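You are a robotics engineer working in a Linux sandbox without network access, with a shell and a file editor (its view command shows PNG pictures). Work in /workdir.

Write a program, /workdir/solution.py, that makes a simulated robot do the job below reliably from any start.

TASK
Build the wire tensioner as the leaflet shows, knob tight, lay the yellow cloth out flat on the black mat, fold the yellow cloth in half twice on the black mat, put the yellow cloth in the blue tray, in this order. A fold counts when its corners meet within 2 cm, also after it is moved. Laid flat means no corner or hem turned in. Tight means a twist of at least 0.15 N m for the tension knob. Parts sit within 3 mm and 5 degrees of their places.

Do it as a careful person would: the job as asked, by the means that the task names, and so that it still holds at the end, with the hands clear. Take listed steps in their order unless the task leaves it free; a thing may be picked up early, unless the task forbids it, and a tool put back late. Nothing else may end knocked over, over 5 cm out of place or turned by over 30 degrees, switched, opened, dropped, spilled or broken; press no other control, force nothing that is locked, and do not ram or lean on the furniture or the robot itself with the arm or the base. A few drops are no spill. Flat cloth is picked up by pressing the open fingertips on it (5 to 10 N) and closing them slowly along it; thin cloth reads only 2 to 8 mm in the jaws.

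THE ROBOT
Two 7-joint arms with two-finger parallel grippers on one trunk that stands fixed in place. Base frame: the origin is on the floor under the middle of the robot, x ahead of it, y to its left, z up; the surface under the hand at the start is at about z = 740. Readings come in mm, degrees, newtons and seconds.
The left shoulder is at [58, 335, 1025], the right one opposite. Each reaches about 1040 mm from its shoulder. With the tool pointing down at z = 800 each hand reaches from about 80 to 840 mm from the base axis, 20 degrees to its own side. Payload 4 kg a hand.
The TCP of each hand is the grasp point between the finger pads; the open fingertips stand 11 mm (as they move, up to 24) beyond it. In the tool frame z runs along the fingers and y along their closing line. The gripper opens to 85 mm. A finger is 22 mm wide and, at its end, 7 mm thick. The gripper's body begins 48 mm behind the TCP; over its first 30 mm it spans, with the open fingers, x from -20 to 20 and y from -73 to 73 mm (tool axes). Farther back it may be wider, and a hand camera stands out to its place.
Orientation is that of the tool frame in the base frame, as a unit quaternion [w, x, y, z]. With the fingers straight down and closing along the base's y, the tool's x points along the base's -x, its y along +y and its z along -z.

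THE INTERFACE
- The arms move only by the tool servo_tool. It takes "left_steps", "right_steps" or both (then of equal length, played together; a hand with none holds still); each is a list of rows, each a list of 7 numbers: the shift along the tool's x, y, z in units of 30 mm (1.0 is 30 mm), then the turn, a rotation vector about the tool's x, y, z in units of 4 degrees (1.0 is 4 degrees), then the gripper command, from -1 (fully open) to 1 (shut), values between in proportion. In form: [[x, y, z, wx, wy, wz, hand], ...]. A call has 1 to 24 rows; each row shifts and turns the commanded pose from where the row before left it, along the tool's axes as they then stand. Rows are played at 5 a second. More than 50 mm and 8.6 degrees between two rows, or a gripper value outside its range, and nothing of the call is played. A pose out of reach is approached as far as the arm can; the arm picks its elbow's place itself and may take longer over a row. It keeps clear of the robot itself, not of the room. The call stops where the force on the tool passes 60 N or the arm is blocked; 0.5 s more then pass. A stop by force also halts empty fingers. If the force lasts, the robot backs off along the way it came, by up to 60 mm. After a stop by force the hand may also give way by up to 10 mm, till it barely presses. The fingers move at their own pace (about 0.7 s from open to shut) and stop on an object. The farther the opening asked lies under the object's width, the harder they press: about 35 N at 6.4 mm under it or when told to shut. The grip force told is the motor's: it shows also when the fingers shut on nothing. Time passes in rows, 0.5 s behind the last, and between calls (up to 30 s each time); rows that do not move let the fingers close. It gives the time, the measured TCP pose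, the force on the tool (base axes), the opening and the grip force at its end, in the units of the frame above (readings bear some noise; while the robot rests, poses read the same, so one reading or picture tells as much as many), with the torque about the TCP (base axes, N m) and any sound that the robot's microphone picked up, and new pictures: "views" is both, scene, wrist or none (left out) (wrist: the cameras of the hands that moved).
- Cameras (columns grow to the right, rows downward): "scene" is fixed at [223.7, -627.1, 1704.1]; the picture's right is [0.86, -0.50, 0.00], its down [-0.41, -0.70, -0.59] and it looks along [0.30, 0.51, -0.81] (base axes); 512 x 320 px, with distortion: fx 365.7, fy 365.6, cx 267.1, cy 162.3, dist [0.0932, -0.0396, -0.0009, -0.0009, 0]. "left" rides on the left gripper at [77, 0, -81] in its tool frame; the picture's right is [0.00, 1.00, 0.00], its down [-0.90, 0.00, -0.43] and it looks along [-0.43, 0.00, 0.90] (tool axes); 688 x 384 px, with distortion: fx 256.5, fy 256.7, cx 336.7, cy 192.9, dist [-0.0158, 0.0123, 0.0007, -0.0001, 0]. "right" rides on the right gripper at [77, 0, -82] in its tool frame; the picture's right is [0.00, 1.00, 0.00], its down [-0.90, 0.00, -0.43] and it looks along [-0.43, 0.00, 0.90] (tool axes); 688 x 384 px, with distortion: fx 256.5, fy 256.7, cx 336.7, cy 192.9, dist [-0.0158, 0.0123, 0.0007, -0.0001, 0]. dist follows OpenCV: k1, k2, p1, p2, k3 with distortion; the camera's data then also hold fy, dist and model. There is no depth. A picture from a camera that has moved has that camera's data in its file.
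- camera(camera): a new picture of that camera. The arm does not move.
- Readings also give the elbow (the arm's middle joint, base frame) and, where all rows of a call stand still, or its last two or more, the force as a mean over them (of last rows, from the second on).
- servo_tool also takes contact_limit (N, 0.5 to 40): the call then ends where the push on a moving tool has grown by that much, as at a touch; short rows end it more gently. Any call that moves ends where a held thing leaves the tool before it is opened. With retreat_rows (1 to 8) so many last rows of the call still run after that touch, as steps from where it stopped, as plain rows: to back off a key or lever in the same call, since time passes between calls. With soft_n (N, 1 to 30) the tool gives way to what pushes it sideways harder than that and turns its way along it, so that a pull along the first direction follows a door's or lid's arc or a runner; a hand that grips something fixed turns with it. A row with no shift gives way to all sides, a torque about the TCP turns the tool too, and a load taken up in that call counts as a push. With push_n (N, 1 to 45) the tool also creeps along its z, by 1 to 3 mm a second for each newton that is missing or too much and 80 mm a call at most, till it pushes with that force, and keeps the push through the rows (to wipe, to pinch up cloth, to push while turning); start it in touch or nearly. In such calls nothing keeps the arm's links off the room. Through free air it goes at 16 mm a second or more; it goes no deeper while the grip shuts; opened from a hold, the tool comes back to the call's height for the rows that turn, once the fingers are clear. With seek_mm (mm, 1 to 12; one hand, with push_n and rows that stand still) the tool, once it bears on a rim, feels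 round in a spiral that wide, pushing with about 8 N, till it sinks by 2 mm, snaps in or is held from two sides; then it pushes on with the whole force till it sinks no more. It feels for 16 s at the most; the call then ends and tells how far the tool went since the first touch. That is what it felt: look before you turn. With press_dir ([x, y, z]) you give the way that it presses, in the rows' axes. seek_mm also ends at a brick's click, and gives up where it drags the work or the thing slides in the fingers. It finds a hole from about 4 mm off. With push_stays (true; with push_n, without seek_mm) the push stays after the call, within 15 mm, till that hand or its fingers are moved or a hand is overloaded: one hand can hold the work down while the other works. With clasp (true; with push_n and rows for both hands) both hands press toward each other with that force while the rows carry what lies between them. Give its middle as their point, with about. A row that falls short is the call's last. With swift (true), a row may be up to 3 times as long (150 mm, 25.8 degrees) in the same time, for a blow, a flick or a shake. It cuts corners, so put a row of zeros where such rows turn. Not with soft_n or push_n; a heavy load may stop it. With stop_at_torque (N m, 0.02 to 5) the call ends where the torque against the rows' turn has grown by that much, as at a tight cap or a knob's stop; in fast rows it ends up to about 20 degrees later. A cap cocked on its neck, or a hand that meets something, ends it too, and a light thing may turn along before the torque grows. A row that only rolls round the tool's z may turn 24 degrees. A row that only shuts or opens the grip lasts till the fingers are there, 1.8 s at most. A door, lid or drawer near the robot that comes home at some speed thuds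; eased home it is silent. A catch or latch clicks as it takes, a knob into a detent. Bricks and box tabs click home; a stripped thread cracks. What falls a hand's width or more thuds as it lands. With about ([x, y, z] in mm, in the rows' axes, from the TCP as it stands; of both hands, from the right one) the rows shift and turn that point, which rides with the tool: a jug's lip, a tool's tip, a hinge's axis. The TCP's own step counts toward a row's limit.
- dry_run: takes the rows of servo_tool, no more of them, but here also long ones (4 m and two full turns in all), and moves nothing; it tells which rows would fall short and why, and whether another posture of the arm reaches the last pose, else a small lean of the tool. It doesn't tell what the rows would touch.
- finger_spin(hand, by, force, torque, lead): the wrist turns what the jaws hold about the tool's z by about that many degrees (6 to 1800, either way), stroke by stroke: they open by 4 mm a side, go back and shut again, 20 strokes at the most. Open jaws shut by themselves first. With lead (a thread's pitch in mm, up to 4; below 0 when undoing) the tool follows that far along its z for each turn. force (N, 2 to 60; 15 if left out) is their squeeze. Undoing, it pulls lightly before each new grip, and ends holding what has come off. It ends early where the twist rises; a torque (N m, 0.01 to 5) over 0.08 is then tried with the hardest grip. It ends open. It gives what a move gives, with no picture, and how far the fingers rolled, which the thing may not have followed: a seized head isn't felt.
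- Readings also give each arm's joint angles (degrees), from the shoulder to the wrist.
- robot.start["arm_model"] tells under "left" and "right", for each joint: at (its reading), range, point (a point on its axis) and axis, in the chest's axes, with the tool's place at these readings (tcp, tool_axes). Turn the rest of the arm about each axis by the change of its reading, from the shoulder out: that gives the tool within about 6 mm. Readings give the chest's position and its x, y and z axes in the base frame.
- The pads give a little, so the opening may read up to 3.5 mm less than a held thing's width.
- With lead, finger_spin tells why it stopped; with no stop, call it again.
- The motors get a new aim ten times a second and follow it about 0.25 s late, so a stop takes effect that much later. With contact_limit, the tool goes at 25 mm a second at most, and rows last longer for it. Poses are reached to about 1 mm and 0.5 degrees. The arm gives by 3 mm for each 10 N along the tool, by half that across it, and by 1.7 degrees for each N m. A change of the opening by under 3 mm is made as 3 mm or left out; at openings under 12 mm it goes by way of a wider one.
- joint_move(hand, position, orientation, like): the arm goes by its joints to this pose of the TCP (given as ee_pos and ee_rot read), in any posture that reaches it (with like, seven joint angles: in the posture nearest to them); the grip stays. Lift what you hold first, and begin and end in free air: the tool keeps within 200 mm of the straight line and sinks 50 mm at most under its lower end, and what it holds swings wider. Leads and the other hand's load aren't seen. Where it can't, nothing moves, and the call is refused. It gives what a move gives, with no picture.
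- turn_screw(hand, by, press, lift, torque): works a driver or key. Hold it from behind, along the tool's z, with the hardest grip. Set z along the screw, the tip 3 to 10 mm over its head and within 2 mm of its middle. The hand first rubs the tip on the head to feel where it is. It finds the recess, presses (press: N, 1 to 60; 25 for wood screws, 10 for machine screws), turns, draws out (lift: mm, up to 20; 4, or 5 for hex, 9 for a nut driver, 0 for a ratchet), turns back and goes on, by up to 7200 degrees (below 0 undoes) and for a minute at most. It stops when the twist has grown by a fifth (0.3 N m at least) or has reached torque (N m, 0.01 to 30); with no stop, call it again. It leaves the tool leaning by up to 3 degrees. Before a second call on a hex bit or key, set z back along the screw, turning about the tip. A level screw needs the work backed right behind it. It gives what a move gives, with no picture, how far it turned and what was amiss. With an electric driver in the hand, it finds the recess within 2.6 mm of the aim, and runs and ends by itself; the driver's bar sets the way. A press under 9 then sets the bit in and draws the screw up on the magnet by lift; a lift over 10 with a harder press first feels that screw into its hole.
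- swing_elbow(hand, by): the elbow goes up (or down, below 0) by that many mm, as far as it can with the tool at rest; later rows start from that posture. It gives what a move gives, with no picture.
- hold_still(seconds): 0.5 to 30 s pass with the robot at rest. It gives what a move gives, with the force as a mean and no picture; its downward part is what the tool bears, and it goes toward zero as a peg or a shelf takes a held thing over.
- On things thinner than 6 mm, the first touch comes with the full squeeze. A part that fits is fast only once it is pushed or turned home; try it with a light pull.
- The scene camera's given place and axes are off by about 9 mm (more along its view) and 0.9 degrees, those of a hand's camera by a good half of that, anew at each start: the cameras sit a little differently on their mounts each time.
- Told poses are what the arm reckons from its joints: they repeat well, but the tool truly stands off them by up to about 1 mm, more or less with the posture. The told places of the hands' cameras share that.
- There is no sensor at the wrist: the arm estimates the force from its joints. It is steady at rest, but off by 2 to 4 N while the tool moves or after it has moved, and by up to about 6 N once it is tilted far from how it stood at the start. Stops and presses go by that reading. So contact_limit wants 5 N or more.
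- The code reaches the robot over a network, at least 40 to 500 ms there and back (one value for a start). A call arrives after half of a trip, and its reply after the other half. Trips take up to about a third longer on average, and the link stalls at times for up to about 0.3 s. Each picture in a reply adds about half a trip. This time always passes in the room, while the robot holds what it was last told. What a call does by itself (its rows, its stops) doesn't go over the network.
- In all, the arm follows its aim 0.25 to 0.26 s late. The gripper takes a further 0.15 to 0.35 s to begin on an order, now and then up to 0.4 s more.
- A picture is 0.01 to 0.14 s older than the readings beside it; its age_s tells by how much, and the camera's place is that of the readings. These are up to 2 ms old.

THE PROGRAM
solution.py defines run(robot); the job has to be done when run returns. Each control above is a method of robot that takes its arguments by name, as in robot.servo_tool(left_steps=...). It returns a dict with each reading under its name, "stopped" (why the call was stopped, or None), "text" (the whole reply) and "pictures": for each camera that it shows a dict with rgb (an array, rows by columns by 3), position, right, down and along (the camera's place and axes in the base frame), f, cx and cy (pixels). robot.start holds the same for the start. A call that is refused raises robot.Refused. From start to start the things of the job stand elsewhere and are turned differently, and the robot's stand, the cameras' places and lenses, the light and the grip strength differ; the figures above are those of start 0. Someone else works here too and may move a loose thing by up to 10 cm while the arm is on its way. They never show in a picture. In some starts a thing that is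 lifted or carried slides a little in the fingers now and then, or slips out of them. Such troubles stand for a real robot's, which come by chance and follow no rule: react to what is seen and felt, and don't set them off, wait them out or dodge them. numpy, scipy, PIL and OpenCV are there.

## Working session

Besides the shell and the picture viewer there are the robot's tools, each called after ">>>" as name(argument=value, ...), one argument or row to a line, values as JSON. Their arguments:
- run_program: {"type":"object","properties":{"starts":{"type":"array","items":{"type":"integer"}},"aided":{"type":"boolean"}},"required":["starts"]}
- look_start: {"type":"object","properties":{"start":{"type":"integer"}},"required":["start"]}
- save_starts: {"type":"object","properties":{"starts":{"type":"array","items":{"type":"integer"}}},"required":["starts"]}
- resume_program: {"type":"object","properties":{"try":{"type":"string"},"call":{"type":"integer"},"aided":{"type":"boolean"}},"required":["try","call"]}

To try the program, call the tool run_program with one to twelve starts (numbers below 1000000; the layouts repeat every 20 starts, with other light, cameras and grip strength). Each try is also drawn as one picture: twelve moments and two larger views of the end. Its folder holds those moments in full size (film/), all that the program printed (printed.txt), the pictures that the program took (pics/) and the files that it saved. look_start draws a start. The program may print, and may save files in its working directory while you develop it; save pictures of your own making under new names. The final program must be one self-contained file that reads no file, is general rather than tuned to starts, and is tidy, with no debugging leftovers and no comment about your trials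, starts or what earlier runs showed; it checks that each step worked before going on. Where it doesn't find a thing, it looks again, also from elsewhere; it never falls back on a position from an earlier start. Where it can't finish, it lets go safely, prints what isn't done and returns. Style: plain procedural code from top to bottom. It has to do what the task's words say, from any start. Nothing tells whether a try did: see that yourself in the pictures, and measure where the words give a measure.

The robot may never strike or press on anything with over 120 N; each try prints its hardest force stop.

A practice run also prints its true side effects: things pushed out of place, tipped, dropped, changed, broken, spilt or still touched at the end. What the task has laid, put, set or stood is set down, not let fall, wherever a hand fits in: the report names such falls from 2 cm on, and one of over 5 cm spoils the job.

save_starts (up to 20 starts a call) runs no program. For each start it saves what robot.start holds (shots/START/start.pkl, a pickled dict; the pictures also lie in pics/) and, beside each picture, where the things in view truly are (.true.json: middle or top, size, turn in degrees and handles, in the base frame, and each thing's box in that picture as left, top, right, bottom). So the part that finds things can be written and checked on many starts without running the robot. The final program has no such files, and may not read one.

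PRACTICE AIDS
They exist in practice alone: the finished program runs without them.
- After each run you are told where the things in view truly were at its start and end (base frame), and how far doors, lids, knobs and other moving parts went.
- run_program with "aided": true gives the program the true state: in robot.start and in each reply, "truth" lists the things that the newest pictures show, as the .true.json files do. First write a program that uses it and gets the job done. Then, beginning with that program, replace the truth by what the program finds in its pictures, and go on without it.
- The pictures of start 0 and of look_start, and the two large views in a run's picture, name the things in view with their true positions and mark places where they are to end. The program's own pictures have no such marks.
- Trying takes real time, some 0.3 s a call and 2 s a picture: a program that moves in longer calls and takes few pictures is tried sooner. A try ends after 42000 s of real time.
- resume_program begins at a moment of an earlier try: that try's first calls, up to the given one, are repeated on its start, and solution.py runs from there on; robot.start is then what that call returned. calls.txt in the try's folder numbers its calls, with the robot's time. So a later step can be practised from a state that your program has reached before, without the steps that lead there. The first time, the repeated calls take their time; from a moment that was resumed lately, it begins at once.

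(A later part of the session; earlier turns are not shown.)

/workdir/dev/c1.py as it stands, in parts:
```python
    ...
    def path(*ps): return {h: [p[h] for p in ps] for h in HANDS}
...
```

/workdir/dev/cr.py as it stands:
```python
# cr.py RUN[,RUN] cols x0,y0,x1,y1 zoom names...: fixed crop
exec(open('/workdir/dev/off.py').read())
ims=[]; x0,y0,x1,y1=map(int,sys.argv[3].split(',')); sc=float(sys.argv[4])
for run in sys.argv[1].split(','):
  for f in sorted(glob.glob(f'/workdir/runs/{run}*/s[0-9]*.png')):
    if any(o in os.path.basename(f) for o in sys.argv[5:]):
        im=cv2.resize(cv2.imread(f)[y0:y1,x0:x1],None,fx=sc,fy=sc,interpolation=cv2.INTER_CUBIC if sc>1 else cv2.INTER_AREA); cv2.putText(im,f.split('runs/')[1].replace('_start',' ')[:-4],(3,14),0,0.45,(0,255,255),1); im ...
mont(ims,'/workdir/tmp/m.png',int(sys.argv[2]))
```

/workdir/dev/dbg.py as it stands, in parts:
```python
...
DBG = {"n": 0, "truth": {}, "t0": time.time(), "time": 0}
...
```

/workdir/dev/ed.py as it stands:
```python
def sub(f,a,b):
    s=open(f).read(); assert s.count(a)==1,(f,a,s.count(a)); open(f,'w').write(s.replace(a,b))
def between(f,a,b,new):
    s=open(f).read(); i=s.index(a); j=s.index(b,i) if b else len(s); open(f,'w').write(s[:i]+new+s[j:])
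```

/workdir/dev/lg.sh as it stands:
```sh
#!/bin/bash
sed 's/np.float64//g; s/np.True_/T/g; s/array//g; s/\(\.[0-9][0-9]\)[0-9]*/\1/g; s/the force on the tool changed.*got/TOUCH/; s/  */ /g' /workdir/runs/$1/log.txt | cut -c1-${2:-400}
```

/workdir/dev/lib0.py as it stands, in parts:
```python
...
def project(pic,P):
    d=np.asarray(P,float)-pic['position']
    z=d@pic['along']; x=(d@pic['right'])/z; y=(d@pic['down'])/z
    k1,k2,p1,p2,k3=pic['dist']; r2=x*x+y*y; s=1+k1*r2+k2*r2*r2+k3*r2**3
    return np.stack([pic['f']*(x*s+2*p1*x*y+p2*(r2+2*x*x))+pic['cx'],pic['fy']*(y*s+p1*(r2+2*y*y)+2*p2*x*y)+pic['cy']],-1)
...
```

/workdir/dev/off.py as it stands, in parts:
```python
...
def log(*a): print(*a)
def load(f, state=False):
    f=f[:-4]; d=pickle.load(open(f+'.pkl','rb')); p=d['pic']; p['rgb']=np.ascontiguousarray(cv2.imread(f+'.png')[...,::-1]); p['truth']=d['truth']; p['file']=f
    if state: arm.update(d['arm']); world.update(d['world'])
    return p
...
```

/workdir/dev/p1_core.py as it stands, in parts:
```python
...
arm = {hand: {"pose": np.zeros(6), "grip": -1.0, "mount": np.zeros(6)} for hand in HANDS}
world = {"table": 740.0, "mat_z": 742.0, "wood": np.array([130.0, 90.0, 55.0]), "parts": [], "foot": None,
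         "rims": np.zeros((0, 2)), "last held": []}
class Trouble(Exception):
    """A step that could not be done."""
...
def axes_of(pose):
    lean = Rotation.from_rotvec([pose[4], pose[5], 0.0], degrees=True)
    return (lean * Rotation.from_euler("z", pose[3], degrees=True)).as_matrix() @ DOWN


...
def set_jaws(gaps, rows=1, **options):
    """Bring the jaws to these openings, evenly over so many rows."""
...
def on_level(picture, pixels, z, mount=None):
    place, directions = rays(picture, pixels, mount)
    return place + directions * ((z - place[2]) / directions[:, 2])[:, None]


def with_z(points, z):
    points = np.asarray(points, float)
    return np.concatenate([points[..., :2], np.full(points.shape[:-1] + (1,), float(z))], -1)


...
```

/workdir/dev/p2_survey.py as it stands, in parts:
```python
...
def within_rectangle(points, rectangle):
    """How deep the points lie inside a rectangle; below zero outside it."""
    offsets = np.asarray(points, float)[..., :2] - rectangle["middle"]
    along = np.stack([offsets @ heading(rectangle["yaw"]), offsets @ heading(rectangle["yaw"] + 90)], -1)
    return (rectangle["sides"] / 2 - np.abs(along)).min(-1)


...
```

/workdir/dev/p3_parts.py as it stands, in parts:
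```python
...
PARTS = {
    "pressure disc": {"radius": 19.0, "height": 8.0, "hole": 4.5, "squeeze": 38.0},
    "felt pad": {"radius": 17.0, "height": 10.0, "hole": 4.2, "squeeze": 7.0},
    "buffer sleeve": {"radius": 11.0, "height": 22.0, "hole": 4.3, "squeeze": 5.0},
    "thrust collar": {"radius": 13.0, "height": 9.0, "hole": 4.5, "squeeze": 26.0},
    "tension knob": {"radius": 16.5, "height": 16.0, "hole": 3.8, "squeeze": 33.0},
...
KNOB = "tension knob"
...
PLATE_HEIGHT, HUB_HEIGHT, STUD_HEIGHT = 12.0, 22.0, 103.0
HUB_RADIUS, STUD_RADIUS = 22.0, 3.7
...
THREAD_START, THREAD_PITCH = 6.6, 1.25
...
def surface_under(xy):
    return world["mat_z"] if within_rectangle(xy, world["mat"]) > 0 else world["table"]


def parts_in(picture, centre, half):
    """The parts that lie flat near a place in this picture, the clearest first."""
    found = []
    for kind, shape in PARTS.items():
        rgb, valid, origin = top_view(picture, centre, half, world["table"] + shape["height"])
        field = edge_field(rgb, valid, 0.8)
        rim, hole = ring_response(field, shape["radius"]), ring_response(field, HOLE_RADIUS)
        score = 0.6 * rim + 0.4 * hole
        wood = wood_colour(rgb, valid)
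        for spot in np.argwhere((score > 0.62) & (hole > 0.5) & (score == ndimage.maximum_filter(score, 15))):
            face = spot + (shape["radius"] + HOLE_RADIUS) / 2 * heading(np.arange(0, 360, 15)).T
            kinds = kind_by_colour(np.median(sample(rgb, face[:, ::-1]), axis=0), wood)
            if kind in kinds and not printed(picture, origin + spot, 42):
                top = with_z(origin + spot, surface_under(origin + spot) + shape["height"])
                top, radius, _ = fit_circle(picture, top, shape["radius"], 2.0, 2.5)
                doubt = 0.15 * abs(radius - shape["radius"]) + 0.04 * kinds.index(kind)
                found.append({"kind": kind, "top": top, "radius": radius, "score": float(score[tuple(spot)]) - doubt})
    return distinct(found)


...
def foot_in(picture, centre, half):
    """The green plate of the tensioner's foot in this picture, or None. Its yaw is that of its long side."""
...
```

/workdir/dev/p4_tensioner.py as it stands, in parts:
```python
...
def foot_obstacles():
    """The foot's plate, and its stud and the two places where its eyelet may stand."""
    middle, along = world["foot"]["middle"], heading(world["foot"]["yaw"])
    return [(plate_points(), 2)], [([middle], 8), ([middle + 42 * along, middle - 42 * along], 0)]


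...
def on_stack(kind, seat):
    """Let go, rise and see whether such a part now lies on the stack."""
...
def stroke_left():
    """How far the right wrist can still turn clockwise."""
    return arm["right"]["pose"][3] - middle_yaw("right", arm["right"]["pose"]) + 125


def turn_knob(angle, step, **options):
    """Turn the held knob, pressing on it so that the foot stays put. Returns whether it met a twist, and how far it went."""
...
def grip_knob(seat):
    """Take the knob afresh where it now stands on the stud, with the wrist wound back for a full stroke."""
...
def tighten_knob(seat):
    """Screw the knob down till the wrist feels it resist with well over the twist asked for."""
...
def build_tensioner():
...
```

```bash
cd /workdir/dev; cat p4_tensioner.py; ./lg.sh 015_start13 200 | tail -22; ./lg.sh 015_start8 200 | tail -22
```

```text
# ---------------------------------------------------------------- building the tensioner

def over_stud():
    """The TCP height at which a held part clears the stud."""
    return world["table"] + STUD_HEIGHT + 42


def remember(picture, centre, half):
    """Update the lists of loose parts and the foot's place from a picture."""
    seen = parts_in(picture, centre, half)
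    world["foot"] = foot_in(picture, centre, half) or world["foot"]
    if world["foot"]:
        seen = [part for part in seen if distance(part["top"], world["foot"]["middle"]) > 30]
    world["parts"] = distinct(seen + world["parts"])
    return seen


def search_table(wide):
    """Look over the table beside the mat for the foot and the loose parts; if wide, over the mat and farther out too."""
    spots = [(-90, -250), (90, -250), (90, -430), (-90, -430)]
    if wide:
        spots = [(0, 100), (0, -80)] + spots[:3] + [(60, -580), (-120, -580)] + spots[3:]
    world["parts"], tall = [], []
    arm["right"]["grip"] = -1.0
    for spot in spots:
        xy = world["mat"]["middle"] + spot
        travel("right", viewing_pose(xy, world["table"] + 330, -90, 15), over_stud() + 60, step=48, within=15)
        picture = shoot("right")
        remember(picture, xy + (0, -60), 300)
        rgb, valid, origin = top_view(picture, xy + (200, 0), 240, world["table"], 4.0)
        pale = valid & is_paper(rgb) & (rgb[..., 0] > rgb[..., 2])
        tall.append(origin + 4.0 * np.argwhere(opened(closed(pale, 3), 9))[::5])
    tall = np.vstack(tall)
    world["leaflet"] = tall[tall[:, 0] > world["mat"]["middle"][0] + 100]
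    log("search", [(p["kind"], p["top"][:2].round().tolist(), round(p["score"], 2)) for p in world["parts"]], world["foot"], len(world["leaflet"]))


def room_for_hand(xy, yaw, gap, low_things, tall_things):
    """The least distance from the fingers to low things, and from the hand's body and camera to tall ones."""
    room = 40.0
    shapes = [(low_things, (0, 0), (11, gap / 2 + 9)), (tall_things, (0, 0), (22, gap / 2 + 38)),
              (tall_things, (0, 0), (42, 42)), (tall_things, (-65, 0), (35, 25))]
    for things, middle, half_sides in shapes:
        for points, radius in things:
            if len(points):
                offsets = np.atleast_2d(points)[:, :2] - xy[:2]
                local = np.column_stack([offsets @ heading(yaw), offsets @ heading(yaw + 90)]) - middle
                beyond = np.abs(local) - half_sides
                outside = np.linalg.norm(np.maximum(beyond, 0), axis=1) + np.minimum(beyond.max(1), 0)
                room = min(room, outside.min() - radius)
    return room


def plate_points():
    foot = world["foot"]
    along, across = heading(foot["yaw"]), heading(foot["yaw"] + 90)
    return [foot["middle"] + a * along + b * across for a in np.linspace(-50, 50, 7) for b in np.linspace(-40, 40, 6)]


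def foot_obstacles():
    """The foot's plate, and its stud and the two places where its eyelet may stand."""
    middle, along = world["foot"]["middle"], heading(world["foot"]["yaw"])
    return [(plate_points(), 2)], [([middle], 8), ([middle + 42 * along, middle - 42 * along], 0)]


def picking_yaw(part, gap):
    """The yaw that leaves the most room round the hand at this part; of equally good ones, one that needs little turning."""
    low, tall = foot_obstacles()
    low += [([other["top"]], other["radius"]) for other in world["parts"] if distance(other["top"], part["top"]) > 15]
    tall.append((world["leaflet"], -25))
    target = stacking_yaw()
    return max(wrist_yaws("right", part["top"], 0.0, 10.0),
               key=lambda yaw: min(room_for_hand(part["top"], yaw, gap, low, tall), 18) - 0.02 * abs(yaw - target))


def stacking_yaw():
    """A yaw that keeps the fingers off the foot's eyelet and the camera off the leaflet."""
    foot = world["foot"]
    options = [(yaw, off) for off in (-25, 0, 25) for yaw in wrist_yaws("right", foot["middle"], foot["yaw"] + off)]
    return max(options, key=lambda o: min(room_for_hand(foot["middle"], o[0], 55, [], [(world["leaflet"], -25)]), 25)
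               - 0.05 * abs(o[0] + 80) - 0.15 * abs(o[1]))[0]


def inspect_part(part, gap):
    """Look at a part from straight above. Returns it as now seen, with the yaw to take it at, or None if it is gone."""
    for _ in range(3):
        yaw = picking_yaw(part, gap)
        travel("right", viewing_pose(part["top"][:2] - 10 * heading(yaw), over_stud() + 81, yaw), over_stud())
        world["parts"] = [other for other in world["parts"] if distance(other["top"], part["top"]) > 25]
        seen = [other for other in remember(shoot("right"), part["top"], 150) if other["kind"] == part["kind"]]
        if not seen:
            return None
        before, part = part, min(seen, key=lambda other: distance(other["top"], part["top"]))
        if distance(part["top"], before["top"]) < 15:
            return dict(part, yaw=yaw)
    return None


def holding(kind):
    """Whether the right hand presses on something as wide as this part."""
    shape = PARTS[kind]
    return -min(shape["squeeze"] - 1, 6) < arm["right"]["gap"] - 2 * shape["radius"] < 3 and arm["right"]["squeeze"] > 2


def rim_seen(picture, kind, top):
    """Whether the picture shows the rim of such a part round this point."""
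    found, _, quality = fit_circle(picture, top, PARTS[kind]["radius"], 2.0, 0.0)
    log("rim", kind, found - top, quality)
    return quality > 0.52


def take_part(part, gap):
    """Grip a part low down by its rim and lift it. Returns where its top's middle lies in the tool frame, or None."""
    shape = PARTS[part["kind"]]
    floor = part["top"][2] - shape["height"]
    grasp = pose_at(part["top"], floor + 1.5 + tip_reach(2 * shape["radius"] - 2), part["yaw"])
    travel("right", pose_at(grasp, grasp[2] + shape["height"] + 6, grasp[3]), over_stud(), within=1.5)
    held = None
    if rim_seen(shoot("right"), part["kind"], part["top"]):
        lower("right", grasp, 5, 9)
        if arm["right"]["pose"][2] < grasp[2] + 2.5:
            set_jaws({"right": 2 * shape["radius"] - shape["squeeze"]})
            pose = arm["right"]["pose"]
            log("gripped", part["kind"], arm["right"]["gap"], arm["right"]["squeeze"], pose - grasp, arm["right"]["force"])
            held = axes_of(pose).T @ (part["top"] - pose[:3]) * [1, 0, 1]
    if held is not None and holding(part["kind"]):
        go("right", at_height("right", grasp[2] + 12), step=12, within=8)
    else:
        set_jaws({"right": gap})
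    go("right", at_height("right", over_stud()))
    return held if holding(part["kind"]) else None


def fetch(kind):
    """Find a part of this kind and pick it up. Returns where its top's middle lies in the tool frame."""
    gap = 2 * PARTS[kind]["radius"] + 16
    searches = 0
    for _ in range(10):
        known = [part for part in world["parts"] if part["kind"] == kind]
        if not known:
            if searches == 2:
                break
            search_table(wide=searches > 0)
            searches += 1
            continue
        arm["right"]["grip"] = grip_for(gap)
        part = inspect_part(known[0], gap)
        held = take_part(part, gap) if part else None
        if held is not None:
            world["parts"] = [other for other in world["parts"] if distance(other["top"], part["top"]) > 15]
            return held
    raise Trouble("the %s could not be found and picked up" % kind)


def stud_in(picture):
    """Keep the stud's top and direction from a picture taken straight above it. Returns whether it was seen."""
    foot = world["foot"]
    under = [surface_under(point) for point in plate_points()]
    floor = np.mean([np.mean(under), np.max(under)])
    base, _, sure = fit_circle(picture, with_z(foot["middle"], floor + HUB_HEIGHT), HUB_RADIUS, 3.0, 0.0)
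    base = base if sure > 0.5 else with_z(foot["middle"], base[2])
    fits = [fit_circle(picture, with_z(base[:2] + shift, floor + STUD_HEIGHT), STUD_RADIUS, 1.5, 0.5)
            for shift in [np.zeros(2), *(2.8 * heading(np.arange(0, 360, 60)).T)]]
    top, _, quality = max(fits, key=lambda fit: fit[2])
    log("stud", foot["middle"], base, sure, top, quality, np.ptp(under))
    world["stud"] = top
    world["axis"] = unit(top - base) if np.ptp(under) else np.array([0.0, 0.0, 1.0])
    return quality > 0.55


def locate_stud():
    """Look at the stud from straight above. Returns the picture."""
    for attempt in range(6):
        aim, yaw = world["foot"]["middle"], stacking_yaw()
        travel("right", viewing_pose(aim - (9 - 3 * attempt) * heading(yaw), over_stud() + 81, yaw), over_stud())
        picture = shoot("right")
        foot = foot_in(picture, aim, 190)
        if foot is None:
            go("right", viewing_pose(aim - 40 * heading(yaw), world["table"] + 340, yaw, 10), within=15)
            world["foot"] = foot_in(shoot("right"), aim, 260) or world["foot"]
            continue
        world["foot"] = foot
        if distance(foot["middle"], aim) < 6 and stud_in(picture):
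            return picture
    raise Trouble("the stud of the tensioner's foot was not found")


def foot_in_place(picture):
    """Whether what this picture shows of the foot's plate lies where the plate was last seen."""
    green, origin = green_in(picture, world["foot"]["middle"], 130)
    depths = within_rectangle(origin + np.argwhere(largest(green)), world["foot"])
    log("in place", len(depths), (depths < -3).sum())
    return len(depths) > 1500 and np.mean(depths < -4) < 0.02


def held_as_seen(picture, kind, held):
    """Where the held part's underside lies in the tool frame, by where this picture shows its rim and its hole."""
    shape, axes, tcp = PARTS[kind], axes_of(picture["pose"]), picture["pose"][:3]
    bevel = tcp + axes @ (held + [0, 0, 0.9])
    rgb, valid, origin = top_view(picture, bevel, 30, bevel[2], 0.5)
    field = edge_field(rgb, np.ones_like(valid), 1.2)
    field /= np.abs(field) + 0.3
    score = ring_response(field, 2 * shape["radius"]) + ring_response(field, 2 * shape["hole"])
    shifts = (with_z(origin + 0.5 * np.moveaxis(np.indices(score.shape), 0, -1), bevel[2]) - bevel) @ axes
    score *= (np.abs(shifts[..., 0]) < 9) & (np.abs(shifts[..., 1]) < 2.5)
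    shift = shifts[np.unravel_index(score.argmax(), score.shape)] * [1, 1, 0]
    log("in hand", held, shift, score.max(), arm["right"]["gap"])
    trust = 0.0 if score.max() < 0.7 else 0.5 if np.linalg.norm(shift) < 2 else 1.0
    return held + trust * shift + [0, 0, shape["height"]]


def pose_on_stud(point, depth, yaw):
    """The pose, with the tool along the stud, that puts a point of the tool frame this far down the stud's axis."""
    axis = world["axis"]
    pose = pose_at((0, 0), 0, yaw, lean_toward(-axis, np.degrees(np.arccos(min(axis[2], 1.0)))))
    pose[:3] = world["stud"] - depth * axis - axes_of(pose) @ point
    return pose


def depth_on_stud(point):
    pose = arm["right"]["pose"]
    return float((world["stud"] - pose[:3] - axes_of(pose) @ point) @ world["axis"])


def bring_over_stud(kind, held):
    """Hold the part just over the stud. Returns the middle of its underside in the tool frame, or None if it is lost."""
    for _ in range(4):
        picture = locate_stud() if holding(kind) else None
        if not holding(kind):
            return None
        under, yaw = held_as_seen(picture, kind, held), picture["pose"][3]
        go("right", pose_on_stud(under, -14, yaw), pose_on_stud(under, -6, yaw), within=0.7)
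        picture = shoot("right")
        if holding(kind) and foot_in_place(picture):
            under = (under + held_as_seen(picture, kind, held)) / 2
            go("right", pose_on_stud(under, -4, yaw), within=0.6)
            return under
    raise Trouble("the %s could not be brought over the stud" % kind)


def thread_on(kind, held, seat):
    """Slide the held part down the stud, whose top stands seat above the stack, till it rests there or the palm is near."""
    for _ in range(4):
        under = bring_over_stud(kind, held)
        if under is None:
            return
        yaw = arm["right"]["pose"][3]
        touched = lower("right", pose_on_stud(under, min(8, seat - 1.5), yaw), 2, 6)
        log("enter", touched, depth_on_stud(under), arm["right"]["force"])
        if touched and holding(kind) and depth_on_stud(under) < 3:
            before = arm["right"]["pose"].copy()
            hold("right", 5, push_n=8, seek_mm=4)
            log("seek", depth_on_stud(under), axes_of(before).T @ (arm["right"]["pose"] - before)[:3])
            under[:2] = (axes_of(arm["right"]["pose"]).T @ (world["stud"] - arm["right"]["pose"][:3]))[:2]
        if depth_on_stud(under) > 3 and holding(kind):
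            goal = min(seat + 1.5, PALM_ROOM + under[2])
            touched = lower("right", pose_on_stud(under, goal, yaw), 5, 14)
            log("down", touched, depth_on_stud(under), seat, arm["right"]["force"])
            if depth_on_stud(under) > goal - 8 or not holding(kind):
                return
        go("right", at_height("right", over_stud()))
    raise Trouble("the %s does not go down the stud" % kind)


def on_stack(kind, seat):
    """Let go, rise and see whether such a part now lies on the stack."""
    set_jaws({"right": 2 * PARTS[kind]["radius"] + 14})
    log("opened", arm["right"]["torque"][2])
    go("right", at_height("right", over_stud()))
    top = world["stud"] - (seat - PARTS[kind]["height"]) * world["axis"]
    for turn in (0, 180):
        yaw = wrist_yaws("right", top, arm["right"]["pose"][3] + turn, 360)[:1] or [arm["right"]["pose"][3]]
        go("right", pose_at(top, over_stud(), yaw[0]))
        if rim_seen(shoot("right"), kind, top):
            return True
    return False


def stroke_left():
    """How far the right wrist can still turn clockwise."""
    return arm["right"]["pose"][3] - middle_yaw("right", arm["right"]["pose"]) + 125


def turn_knob(angle, step, **options):
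    """Turn the held knob, pressing on it so that the foot stays put. Returns whether it met a twist, and how far it went."""
    before = arm["right"]["pose"][3]
    stopped = roll("right", angle, step, push_n=10, **options)
    world["knob turned"] += before - arm["right"]["pose"][3]
    log("stroke", bool(stopped), round(before - arm["right"]["pose"][3]), round(world["knob turned"]), arm["right"]["pose"][:3], arm["right"]["force"], arm["right"]["torque"][2])
    return bool(stopped), before - arm["right"]["pose"][3]


def stack_part(kind, seat):
    """Put a part of this kind on the stud, whose top stands seat above where the part comes to rest."""
    for _ in range(5):
        thread_on(kind, fetch(kind), seat)
        world["knob turned"] = 0.0
        if kind == KNOB and holding(kind):
            turn_knob(np.clip(stroke_left(), 24, 240), 12, stop_at_torque=0.45)
        if on_stack(kind, seat):
            return
    raise Trouble("the %s is not on the stud" % kind)


def grip_knob(seat):
    """Take the knob afresh where it now stands on the stud, with the wrist wound back for a full stroke."""
    depth = min(THREAD_START + THREAD_PITCH * world["knob turned"] / 360, seat)
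    under = np.array([0.0, 0.0, tip_reach(31) + 0.5])
    yaw = middle_yaw("right", world["stud"]) + 115
    set_jaws({"right": 2 * PARTS[KNOB]["radius"] + 14})
    if yaw - arm["right"]["pose"][3] > 10:
        roll("right", arm["right"]["pose"][3] - yaw, 23)
    pose = pose_on_stud(under, depth, yaw)
    go("right", pose_at(pose, arm["right"]["pose"][2], yaw, pose[4:]), within=1.5)
    lower("right", pose, 5, 9)
    set_jaws({"right": 0})
    log("knob", arm["right"]["pose"] - pose, arm["right"]["gap"], arm["right"]["force"], arm["right"]["torque"][2])
    if not holding(KNOB):
        raise Trouble("the knob could not be gripped on the stud")


def tighten_knob(seat):
    """Screw the knob down till the wrist feels it resist with well over the twist asked for."""
    full_travel = 360 * (seat - THREAD_START) / THREAD_PITCH
    grip_knob(seat)
    met = False
    for _ in range(60):
        near_seat = world["knob turned"] > full_travel - 360
        if world["knob turned"] > full_travel + 720:
            break
        if stroke_left() < 55:
            grip_knob(seat)
        if not (met and near_seat):
            met = turn_knob(min(stroke_left() - 25, 240), 12, stop_at_torque=0.3 if near_seat else 0.45)[0]
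            continue
        met, went = turn_knob(24, 3, stop_at_torque=0.3)
        if met and went < 12:
            turn_knob(18, 2)
            loaded = arm["right"]["torque"][2]
            set_jaws({"right": 2 * PARTS[KNOB]["radius"] + 14})
            log("twist", loaded - arm["right"]["torque"][2])
            if loaded - arm["right"]["torque"][2] > 0.25 and on_stack(KNOB, seat):
                log(DBG["truth"].get(KNOB), DBG["truth"].get("tensioner foot"))
                return
            grip_knob(seat)
    raise Trouble("the knob is not tight")


def build_tensioner():
    search_table(wide=False)
    if world["foot"] is None:
        search_table(wide=True)
    if world["foot"] is None:
        raise Trouble("the tensioner's foot was not found")
    seat = STUD_HEIGHT - HUB_HEIGHT
    for kind in LEAFLET_ORDER:
        stack_part(kind, seat)
        seat -= PARTS[kind]["height"]
    stack_part(KNOB, THREAD_START)
    tighten_knob(seat)
    park("right")
[741|1145|s69] stroke False 24 2740 [ 550.7 -276. 849.6] [1.1 1. 8.4] -0.06
[742|1149|s69] stroke True 3 2744 [ 550.7 -276.3 848.1] [ 1.7 -0.7 1.4] -0.02
[744|1152|s69] stroke True 1 2745 [ 550.3 -276.2 847.7] [ 1. 0.5 -0.4] -0.14
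[746|1159|s69] stroke False 17 2762 [ 550. -275.7 844.4] [-2.3 1.7 9.2] 0.13
[748|1163|s69] twist 0.2
[756|1167|s69] knob [-0.1 0.5 -0.4 -0.1 0.4 0.2] 33.6 [-0.7 1.5 -0.3] -0.05
[758|1175|s69] stroke False 24 2786 [ 550.7 -276.4 847.8] [-1.8 -0.4 7.9] 0.06
[760|1179|s69] stroke True 6 2792 [ 551. -278.2 846.7] [1.4 0.4 1.1] -0.15
[761|1183|s69] stroke True 0 2792 [ 550.6 -276.9 846.7] [0.1 2.6 0.1] -0.02
[764|1189|s69] stroke False 18 2809 [ 550.2 -278.4 843.8] [-4.3 0.6 8.8] 0.27
[766|1193|s69] twist 0.18
[773|1198|s69] knob [ 0.5 0.6 0.3 -0.1 -0.1 0.4] 33.6 [-0.2 2.9 0.3] -0.05
[775|1202|s69] stroke True 1 2811 [ 550.7 -275.1 853. ] [0.7 2.3 0. ] -0.19
[778|1209|s69] stroke False 17 2828 [ 550.3 -275.5 849.1] [-1.9 -0.5 8.4] 0.14
[780|1213|s69] twist 0.17
[786|1217|s69] knob [ 0.3 0.6 0. -0.1 0.3 0.2] 33.1 [0.6 3.3 0.2] -0.08
[788|1220|s69] stroke True 1 2829 [ 550.8 -275.4 852.3] [ 1.7 3. -0.1] -0.16
[790|1227|s69] stroke False 17 2846 [ 550.3 -275. 848.8] [-0.2 1.6 9.1] 0.02
[792|1232|s69] twist 0.0
[799|1237|s69] knob [1. 0.1 0.7 0. 0.2 0.2] 33.1 [0.9 2.7 0.9] 0.02
[802|1246|s69] stroke False 24 2870 [ 550.1 -275.3 849.4] [0.4 3.7 8.5] 0.03
[802|1246|s69] TROUBLE the knob is not tight
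[131|118|s27] enter False 7.60 [1.2 0.7 0.8]
[134|124|s27] down False 71.50 73.0 [1. 2. 0.1]
[136|126|s27] opened 0.03
[138|128|s28] rim felt pad [0.1 0.3 0. ] 0.86
[142|131|s30] rim felt pad [0.6 1.4 0. ] 0.65
[146|134|s30] gripped felt pad 29.2 7.2 [-0.1 -0.3 1.1 0.1 -0. -0.2] [-0.8 -1.3 3. ]
[150|139|s30] !! heard:thud stopped in row 5 (right hand): the held thing left the tool; the commanded pose is now the measured one
[150|140|s31] stud [ 299.5 -270.6] [ 299. -271.5 761.5] 0.59 [ 299.2 -271. 842.5] 0.94 0.0
[152|141|s31] opened -0.04
[154|143|s32] rim felt pad [2.5 2.5 0. ] 0.45
[155|144|s33] rim felt pad [2.2 2.5 0. ] 0.47
[167|156|s37] search [('pressure disc', [535.0, -383.0], (0.93)), ('thrust collar', [357.0, -437.0], (0.89)), ('buffer sleeve', [491.0, -267.0], (0.87)), ('felt pad', [343.0, -251.0], (0.83)), ('tensi
[173|161|s39] rim felt pad [-0.3 0.1 0. ] 0.56
[184|179|s41] rim felt pad [-0.1 0.2 0. ] 0.53
[194|196|s43] rim felt pad [0. 0.9 0. ] 0.51
[201|201|s45] rim felt pad [-0.1 0.9 0. ] 0.54
[210|218|s47] rim felt pad [-0.1 0.7 0. ] 0.52
[220|238|s49] rim felt pad [0.1 0.6 0. ] 0.50
[227|243|s51] rim felt pad [0. 0.6 0. ] 0.51
[233|249|s53] rim felt pad [-0.2 0.9 0. ] 0.53
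[242|266|s55] rim felt pad [-0.2 0.5 0. ] 0.48
[245|267|s55] TROUBLE the felt pad could not be found and picked up
```

```bash
cd /workdir/dev; ./lg.sh 015_start13 130 | grep -n "stroke\|twist\|knob \[" | sed -n 22,62p | cut -d' ' -f2-; for r in ../runs/015_start* ../runs/014_start*; do echo $(basename $r) $(grep -a twist $r/log.txt | awk '{printf "%.2f ", $3}') "|" $(grep -a "gripped tension" $r/log.txt | tail -1 | awk '{print $5,$6}') "|" $(grep -a stroke $r/log.txt | tail -1 | awk '{print $1,$5}'); done
```

```text
knob [ 0.7 0.2 0.8 0.2 0.1 -0. ] 32.8 [-0.3 1.1 -0.8] 0.06
stroke True 25 2183 [ 550.8 -275.4 852.5] [0. 0.7 0.5] -0.02
stroke True 0 2183 [ 550.8 -275.4 852.5] [1.3 1.1 0.7] -0.08
stroke False 18 2201 [ 550.9 -274.8 849.2] [-1. 0.6 8.7] 0.19
twist 0.15
knob [-0.3 1.3 0.1 0.2 0.2 0.2] 33.6 [2.2 2.8 0.8] -0.02
stroke False 24 2225 [ 550. -274.2 848.6] [-0.4 3.2 10.3] 0.18
stroke False 191 2416 [ 550.6 -274.7 824.3] [1.2 0.1 7.3] 0.28
knob [ 0.7 0.3 -0.6 0. -0.1 -0.5] 33.6 [ 1.1 2.5 -0.1] 0.0
stroke True 3 2419 [ 550.4 -275.7 851. ] [ 0.2 -0.1 0.6] -0.18
stroke True 20 2439 [ 550.2 -274.8 847.8] [0.9 1.3 0.7] -0.13
stroke True 1 2440 [ 550.2 -274.6 847.6] [-1. 1.9 0.7] -0.18
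stroke False 17 2457 [ 550.2 -274.7 844.6] [-1.6 1.2 7.9] 0.32
twist 0.25
knob [0.1 0.3 0. 0.2 0.2 0.2] 33.6 [-0.6 1.4 0.8] -0.06
stroke False 24 2481 [ 550.3 -275.4 848.9] [0.2 1. 8. ] 0.21
stroke False 191 2672 [ 550.5 -275.5 823.4] [0.6 1. 4.4] 0.4
knob [-0. 0.3 0.8 0. 0. -0.3] 33.6 [1.5 3.7 0.8] -0.08
stroke True 4 2676 [ 550.7 -275.6 852.7] [2.4 0.6 0.8] -0.22
stroke True 23 2698 [ 549.7 -273.9 849.1] [2.1 1.6 0.2] -0.14
stroke True 1 2699 [ 549.7 -273.6 848.8] [0.2 2.6 0.7] -0.09
stroke False 17 2716 [ 550.4 -274. 845.9] [-1.8 1.8 8. ] 0.21
twist 0.22
knob [ 0.4 -0.1 0.1 0. 0.2 -0.2] 33.6 [-0.7 2.6 2.5] 0.0
stroke False 24 2740 [ 550.7 -276. 849.6] [1.1 1. 8.4] -0.06
stroke True 3 2744 [ 550.7 -276.3 848.1] [ 1.7 -0.7 1.4] -0.02
stroke True 1 2745 [ 550.3 -276.2 847.7] [ 1. 0.5 -0.4] -0.14
stroke False 17 2762 [ 550. -275.7 844.4] [-2.3 1.7 9.2] 0.13
twist 0.2
knob [-0.1 0.5 -0.4 -0.1 0.4 0.2] 33.6 [-0.7 1.5 -0.3] -0.05
stroke False 24 2786 [ 550.7 -276.4 847.8] [-1.8 -0.4 7.9] 0.06
stroke True 6 2792 [ 551. -278.2 846.7] [1.4 0.4 1.1] -0.15
stroke True 0 2792 [ 550.6 -276.9 846.7] [0.1 2.6 0.1] -0.02
stroke False 18 2809 [ 550.2 -278.4 843.8] [-4.3 0.6 8.8] 0.27
twist 0.18
knob [ 0.5 0.6 0.3 -0.1 -0.1 0.4] 33.6 [-0.2 2.9 0.3] -0.05
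stroke True 1 2811 [ 550.7 -275.1 853. ] [0.7 2.3 0. ] -0.19
stroke False 17 2828 [ 550.3 -275.5 849.1] [-1.9 -0.5 8.4] 0.14
twist 0.17
knob [ 0.3 0.6 0. -0.1 0.3 0.2] 33.1 [0.6 3.3 0.2] -0.08
stroke True 1 2829 [ 550.8 -275.4 852.3] [ 1.7 3. -0.1] -0.16
015_start0 0.41 | 33.8 34.8 | [513|874|s60] 2327
015_start11 0.33 | 33.6 39.8 | [529|950|s61] 2269
015_start13 0.15 0.25 0.22 0.20 0.18 0.17 0.00 | 33.9 20.5 | [802|1246|s69] 2870
015_start14 0.46 | 33.9 25.6 | [586|992|s62] 2286
015_start15 0.08 0.39 | 32.7 24.4 | [514|841|s59] 2287
015_start16 0.63 | 33.6 38.9 | [502|871|s70] 2300
015_start17 0.40 | 34.0 39.6 | [521|915|s59] 2280
015_start18 0.33 | 33.6 21.7 | [466|772|s62] 2260
015_start19 0.50 | 33.1 36.8 | [453|785|s59] 2292
015_start29 0.64 | 32.8 27.6 | [449|751|s59] 2263
015_start4 0.54 | 33.2 31.5 | [571|944|s59] 2269
015_start8 | |
014_start0 | |
014_start1 0.42 | 33.6 36.6 | [425|797|s55] 2067
014_start10 0.37 | 33.4 22.9 | [447|831|s58] 2033
014_start11 0.21 | 33.6 39.2 | [492|1002|s59] 1958
014_start12 0.44 | 34.0 31.8 | [482|831|s57] 1974
014_start2 0.33 | 33.6 22.8 | [499|930|s56] 2002
014_start3 0.31 | 34.1 39.9 | [450|769|s56] 2062
014_start4 | |
014_start6 0.39 | 32.9 30.8 | [479|870|s64] 1976
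014_start7 0.34 | 33.1 31.2 | [462|904|s60] 1969
014_start8 | |
014_start9 0.70 | 32.9 43.9 | [484|825|s78] 2013
```

```bash
cd /workdir/dev; for r in ../runs/01[45]_start*; do n=$(grep -ac "left the tool\|thud" $r/log.txt); [ $n -gt 0 ] && echo $(basename $r) $(grep -a "left the tool\|thud\|gripped\|TROUBLE" $r/log.txt | awk '{ if ($2=="gripped") printf "%s ", substr($4,1,3); else if ($2=="TROUBLE") printf "TROUBLE"; else printf "<DROP> " }'); done; for r in ../runs/04[078]_start*; do echo -n "$(basename $r):$(grep -ac 'left the tool' $r/log.txt) "; done; echo; cat e9.py | head -30; ./lg.sh 015_start4 150 | sed -n 4,24p
```

```text
014_start2 dis pad pad dis <DROP> dis sle col kno
014_start3 dis pad pad dis sle <DROP> sle col kno
014_start9 dis pad pad dis sle col <DROP> col kno
015_start16 dis pad pad pad <DROP> pad <DROP> pad pad dis sle col kno
015_start18 dis pad pad dis <DROP> dis sle col kno
015_start8 dis pad pad <DROP> TROUBLE
040_start20:0 040_start21:0 040_start22:0 040_start23:0 040_start24:1 040_start25:2 040_start26:3 040_start27:1 040_start28:1 040_start30:3 040_start32:1 040_start34:0 047_start40:0 047_start41:0 047_start42:0 047_start43:0 047_start44:0 047_start45:0 047_start46:2 047_start47:3 047_start48:4 047_start49:0 047_start50:2 047_start51:0 048_start52:0 048_start53:0 048_start54:0 048_start55:0 048_start56:0 048_start57:1 048_start58:0 048_start59:0 048_start60:0 048_start61:0 048_start62:0 048_start63:0 
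def run(robot):
    begin(robot)
    try:
        survey()
        build_tensioner()
        log('DONE')
        travel('right',pose_at(world['stud'],over_stud(),-90),over_stud())
        grip_knob(13)
        for k in range(6):
            turn_knob(15,2); shoot('right'); log('forced',DBG['truth']['tension knob'][0]['yaw'],DBG['truth']['tensioner foot'][0]['yaw'],arm['right']['squeeze'])
        on_stack(KNOB,13)
    except Trouble as t:
        log('TROUBLE',t); print(t)
[83|67|s18] search [('felt pad', [321.0, -368.0], (0.95)), ('felt pad', [251.0, -207.0], (0.94)), ('pressure disc', [371.0, -279.0], (0.92)), ('pressu
[90|72|s20] rim pressure disc [-0.2 0. 0. ] 0.94
[94|75|s20] gripped pressure disc 36.9 31.5 [ 0.4 -0.4 0.3 0.1 0. -0. ] [-0.7 -0.1 1.5]
[100|82|s21] stud [ 449.1 -148. ] [ 449.2 -150.7 762.9] 0.51 [ 449.3 -151.5 843.9] 0.95 2.0
[100|82|s21] in hand [ 0.6 -0. 16.9] [ 0.4 0.3 -0. ] 1.25 36.9
[106|90|s22] in place 4881 0
[106|90|s22] in hand [ 0.6 -0. 16.9] [0.4 0.3 0. ] 1.28 36.9
[112|96|s22] enter False 7.63 [-1.7 0. 0.8]
[115|101|s22] down False 71.34 81.0 [0.6 3. 2.3]
[117|102|s22] opened -0.02
[120|105|s23] rim pressure disc [-0.1 1.1 0. ] 0.64
[126|109|s25] rim felt pad [-0.2 0.4 0. ] 0.94
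[131|112|s25] gripped felt pad 28.5 6.7 [ 0.1 -1. 1. -0.1 -0.1 -0.3] [-0.3 1.8 0.7]
[137|119|s26] stud [ 449. -147.8] [ 449. -147.8 762.9] 0.47 [ 449.3 -151.3 843.9] 0.96 2.0
[137|119|s26] in hand [ 0.9 0. 16. ] [ 0.3 -0.4 0. ] 1.10 28.5
[142|126|s27] in place 4500 0
[142|126|s27] in hand [ 0.9 0. 16. ] [0. 0. 0.] 1.09 28.5
[147|132|s27] enter False 7.16 [-1.4 1.4 1.2]
[151|138|s27] down False 72.30 73.0 [-1.1 -2.9 2.8]
[152|140|s27] opened 0.09
[155|142|s28] rim felt pad [ 0.1 -0.8 0. ] 0.85
```

```bash
cd /workdir/dev; python3 - <<'E'
from ed import *
f='p4_tensioner.py'
between(f,'def tighten_knob(','def build_tensioner(','''def tighten_knob(seat):
    """Screw the knob down till it clearly resists with more than the twist asked for.

    The wrist feels that twist; where the grip is too weak to give it, the fingers slip round the knob and sink down it."""
    full_travel = 360 * (seat - THREAD_START) / THREAD_PITCH
    met, signs, level = False, 0, grip_knob(seat)
    for _ in range(90):
        near_seat = world["knob turned"] > full_travel - 300
        if world["knob turned"] > full_travel + 720:
            break
        if stroke_left() < 55:
            level = grip_knob(seat)
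        if met and near_seat:
            met, went = turn_knob(24, 3, stop_at_torque=0.3)
            seated = met and went < 12
        else:
            met = turn_knob(min(stroke_left() - 25, 72 if near_seat else 240), 12, stop_at_torque=0.3 if near_seat else 0.45)[0]
            seated = False
        slipped = near_seat and arm["right"]["pose"][2] < level - 9
        if seated and not slipped:
            turn_knob(18, 2)
        if seated or slipped:
            loaded = arm["right"]["torque"][2]
            set_jaws({"right": 2 * PARTS[KNOB]["radius"] + 14})
            twist = loaded - arm["right"]["torque"][2]
            signs += 2 if twist > 0.27 else 1 if twist > 0.18 or slipped else 0
            log("twist", twist, slipped, signs)
            if signs >= 2 and on_stack(KNOB, seat):
                log(DBG["truth"].get(KNOB), DBG["truth"].get("tensioner foot"))
                return
            level = grip_knob(seat)
    raise Trouble("the knob is not tight")


''')
sub(f,'with the wrist wound back for a full stroke."""','the wrist wound back for a full stroke. Returns the hand\'s height."""')
sub(f,'''        raise Trouble("the knob could not be gripped on the stud")
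''','''        raise Trouble("the knob could not be gripped on the stud")
    return arm["right"]["pose"][2]
''')
sub(f,'''            before = arm["right"]["pose"].copy()
            hold''','''            hold''')
sub(f,', axes_of(before).T @ (arm["right"]["pose"] - before)[:3])',')')
sub(f,'''    seen = parts_in(picture, centre, half)
    world["foot"] = foot_in(picture, centre, half) or world["foot"]
''','''    world["foot"] = foot_in(picture, centre, half) or world["foot"]
    seen = parts_in(picture, centre, half)
''')
sub(f,'''    low, tall = foot_obstacles()
    low += [([other''','''    low, tall = foot_obstacles()
    if on_plate(part["top"]):
        low = [([world["foot"]["middle"]], HUB_RADIUS)]
    low += [([other''')
f='p3_parts.py'
sub(f,'def parts_in(','''def on_plate(xy):
    return world["foot"] is not None and within_rectangle(xy, world["foot"]) > 0


def parts_in(''')
sub(f,'''                top = with_z(origin + spot, surface_under(origin + spot) + shape["height"])
''','''                top = with_z(origin + spot, surface_under(origin + spot) + shape["height"])
                raised = on_level(picture, project(picture, top), top[2] + PLATE_HEIGHT)[0]
                top = raised if on_plate(raised) else top
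''')
E
python3 - <<'E'
exec(open('/workdir/dev/off.py').read())
for f in sorted(glob.glob('/workdir/runs/015_start8/s0[34][0-9]*.png'))[4:13]:
    p=load(f,True); T=p['truth'].get('felt pad',[])
    print(os.path.basename(f),[(q['kind'],q['top'].round(1),round(q['radius'],1),round(q['score'],2)) for q in parts_in(p,np.array([340.,-255]),60)],[(t['centre'],t['tilt']) for t in T], world['foot']['middle'],world['foot']['yaw'])
E
python3 cr.py 015_start8 3 200,0,500,260 1.5 s038 s039 s040; ./lg.sh 015_start8 600 | grep search
```

```text
s034_r_search_table.png [('felt pad', array([ 348.9, -249.9,  761.5]), np.float64(17.2), np.float64(0.86))] [([299.0, -271.0, 775.0], 0), ([350.0, -250.0, 757.0], 0)] [ 299.5  -270.58] 56.82148742675781
s035_r_search_table.png [('felt pad', array([ 349.8, -249.1,  761.5]), np.float64(17.1), np.float64(0.93))] [([299.0, -271.0, 775.0], 0), ([350.0, -250.0, 757.0], 0)] [ 299.22 -269.95] 56.793426513671875
s036_r_search_table.png [('felt pad', array([ 350.4, -249.6,  761.5]), np.float64(17.1), np.float64(0.91))] [([299.0, -271.0, 775.0], 0), ([350.0, -250.0, 757.0], 0)] [ 301.57 -269.24] 56.76829147338867
s037_r_search_table.png [('felt pad', array([ 349.7, -251.1,  761.5]), np.float64(17.1), np.float64(0.89))] [([299.0, -271.0, 775.0], 0), ([350.0, -250.0, 757.0], 0)] [ 301.57 -269.24] 56.76829147338867
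s038_r_inspect_part.png [('felt pad', array([ 349.4, -250.8,  761.5]), np.float64(16.9), np.float64(0.85))] [([299.0, -271.0, 775.0], 0), ([350.0, -250.0, 757.0], 0)] [ 301.57 -269.24] 56.76829147338867
s039_r_take_part.png [] [([299.0, -271.0, 775.0], 0), ([350.0, -250.0, 757.0], 0)] [ 299.79 -271.04] 56.79343032836914
s040_r_inspect_part.png [('felt pad', array([ 349.3, -250. ,  761.5]), np.float64(16.9), np.float64(0.92))] [([299.0, -271.0, 775.0], 0), ([350.0, -250.0, 757.0], 0)] [ 299.79 -271.04] 56.79343032836914
s041_r_take_part.png [] [([299.0, -271.0, 775.0], 0), ([350.0, -250.0, 757.0], 0)] [ 299.79 -271.04] 56.79343032836914
s042_r_inspect_part.png [('felt pad', array([ 349. , -250.3,  761.5]), np.float64(17.0), np.float64(0.93))] [([299.0, -271.0, 775.0], 0), ([350.0, -250.0, 757.0], 0)] [ 299.79 -271.04] 56.79343032836914
[74|62|s18] search [('felt pad', [615.0, -298.0], (0.96)), ('pressure disc', [332.0, -375.0], (0.95)), ('felt pad', [419.0, -186.0], (0.93)), ('pressure disc', [534.0, -383.0], (0.92)), ('thrust collar', [357.0, -437.0], (0.87)), ('buffer sleeve', [492.0, -266.0], (0.85)), ('tension knob', [490.0, -191.0], (0.76)), ('tension knob', [735.0, -440.0], (0.29))] {'middle': ([ 299.5, -272.2]), 'sides': ([97.1, 78.1]), 'yaw': 56.85} 1387
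[167|156|s37] search [('pressure disc', [535.0, -383.0], (0.93)), ('thrust collar', [357.0, -437.0], (0.89)), ('buffer sleeve', [491.0, -267.0], (0.87)), ('felt pad', [343.0, -251.0], (0.83)), ('tension knob', [493.0, -190.0], (0.62)), ('tension knob', [735.0, -440.0], (0.3))] {'middle': ([ 301.6, -269.2]), 'sides': ([101. , 79.5]), 'yaw': 56.76} 1363
```

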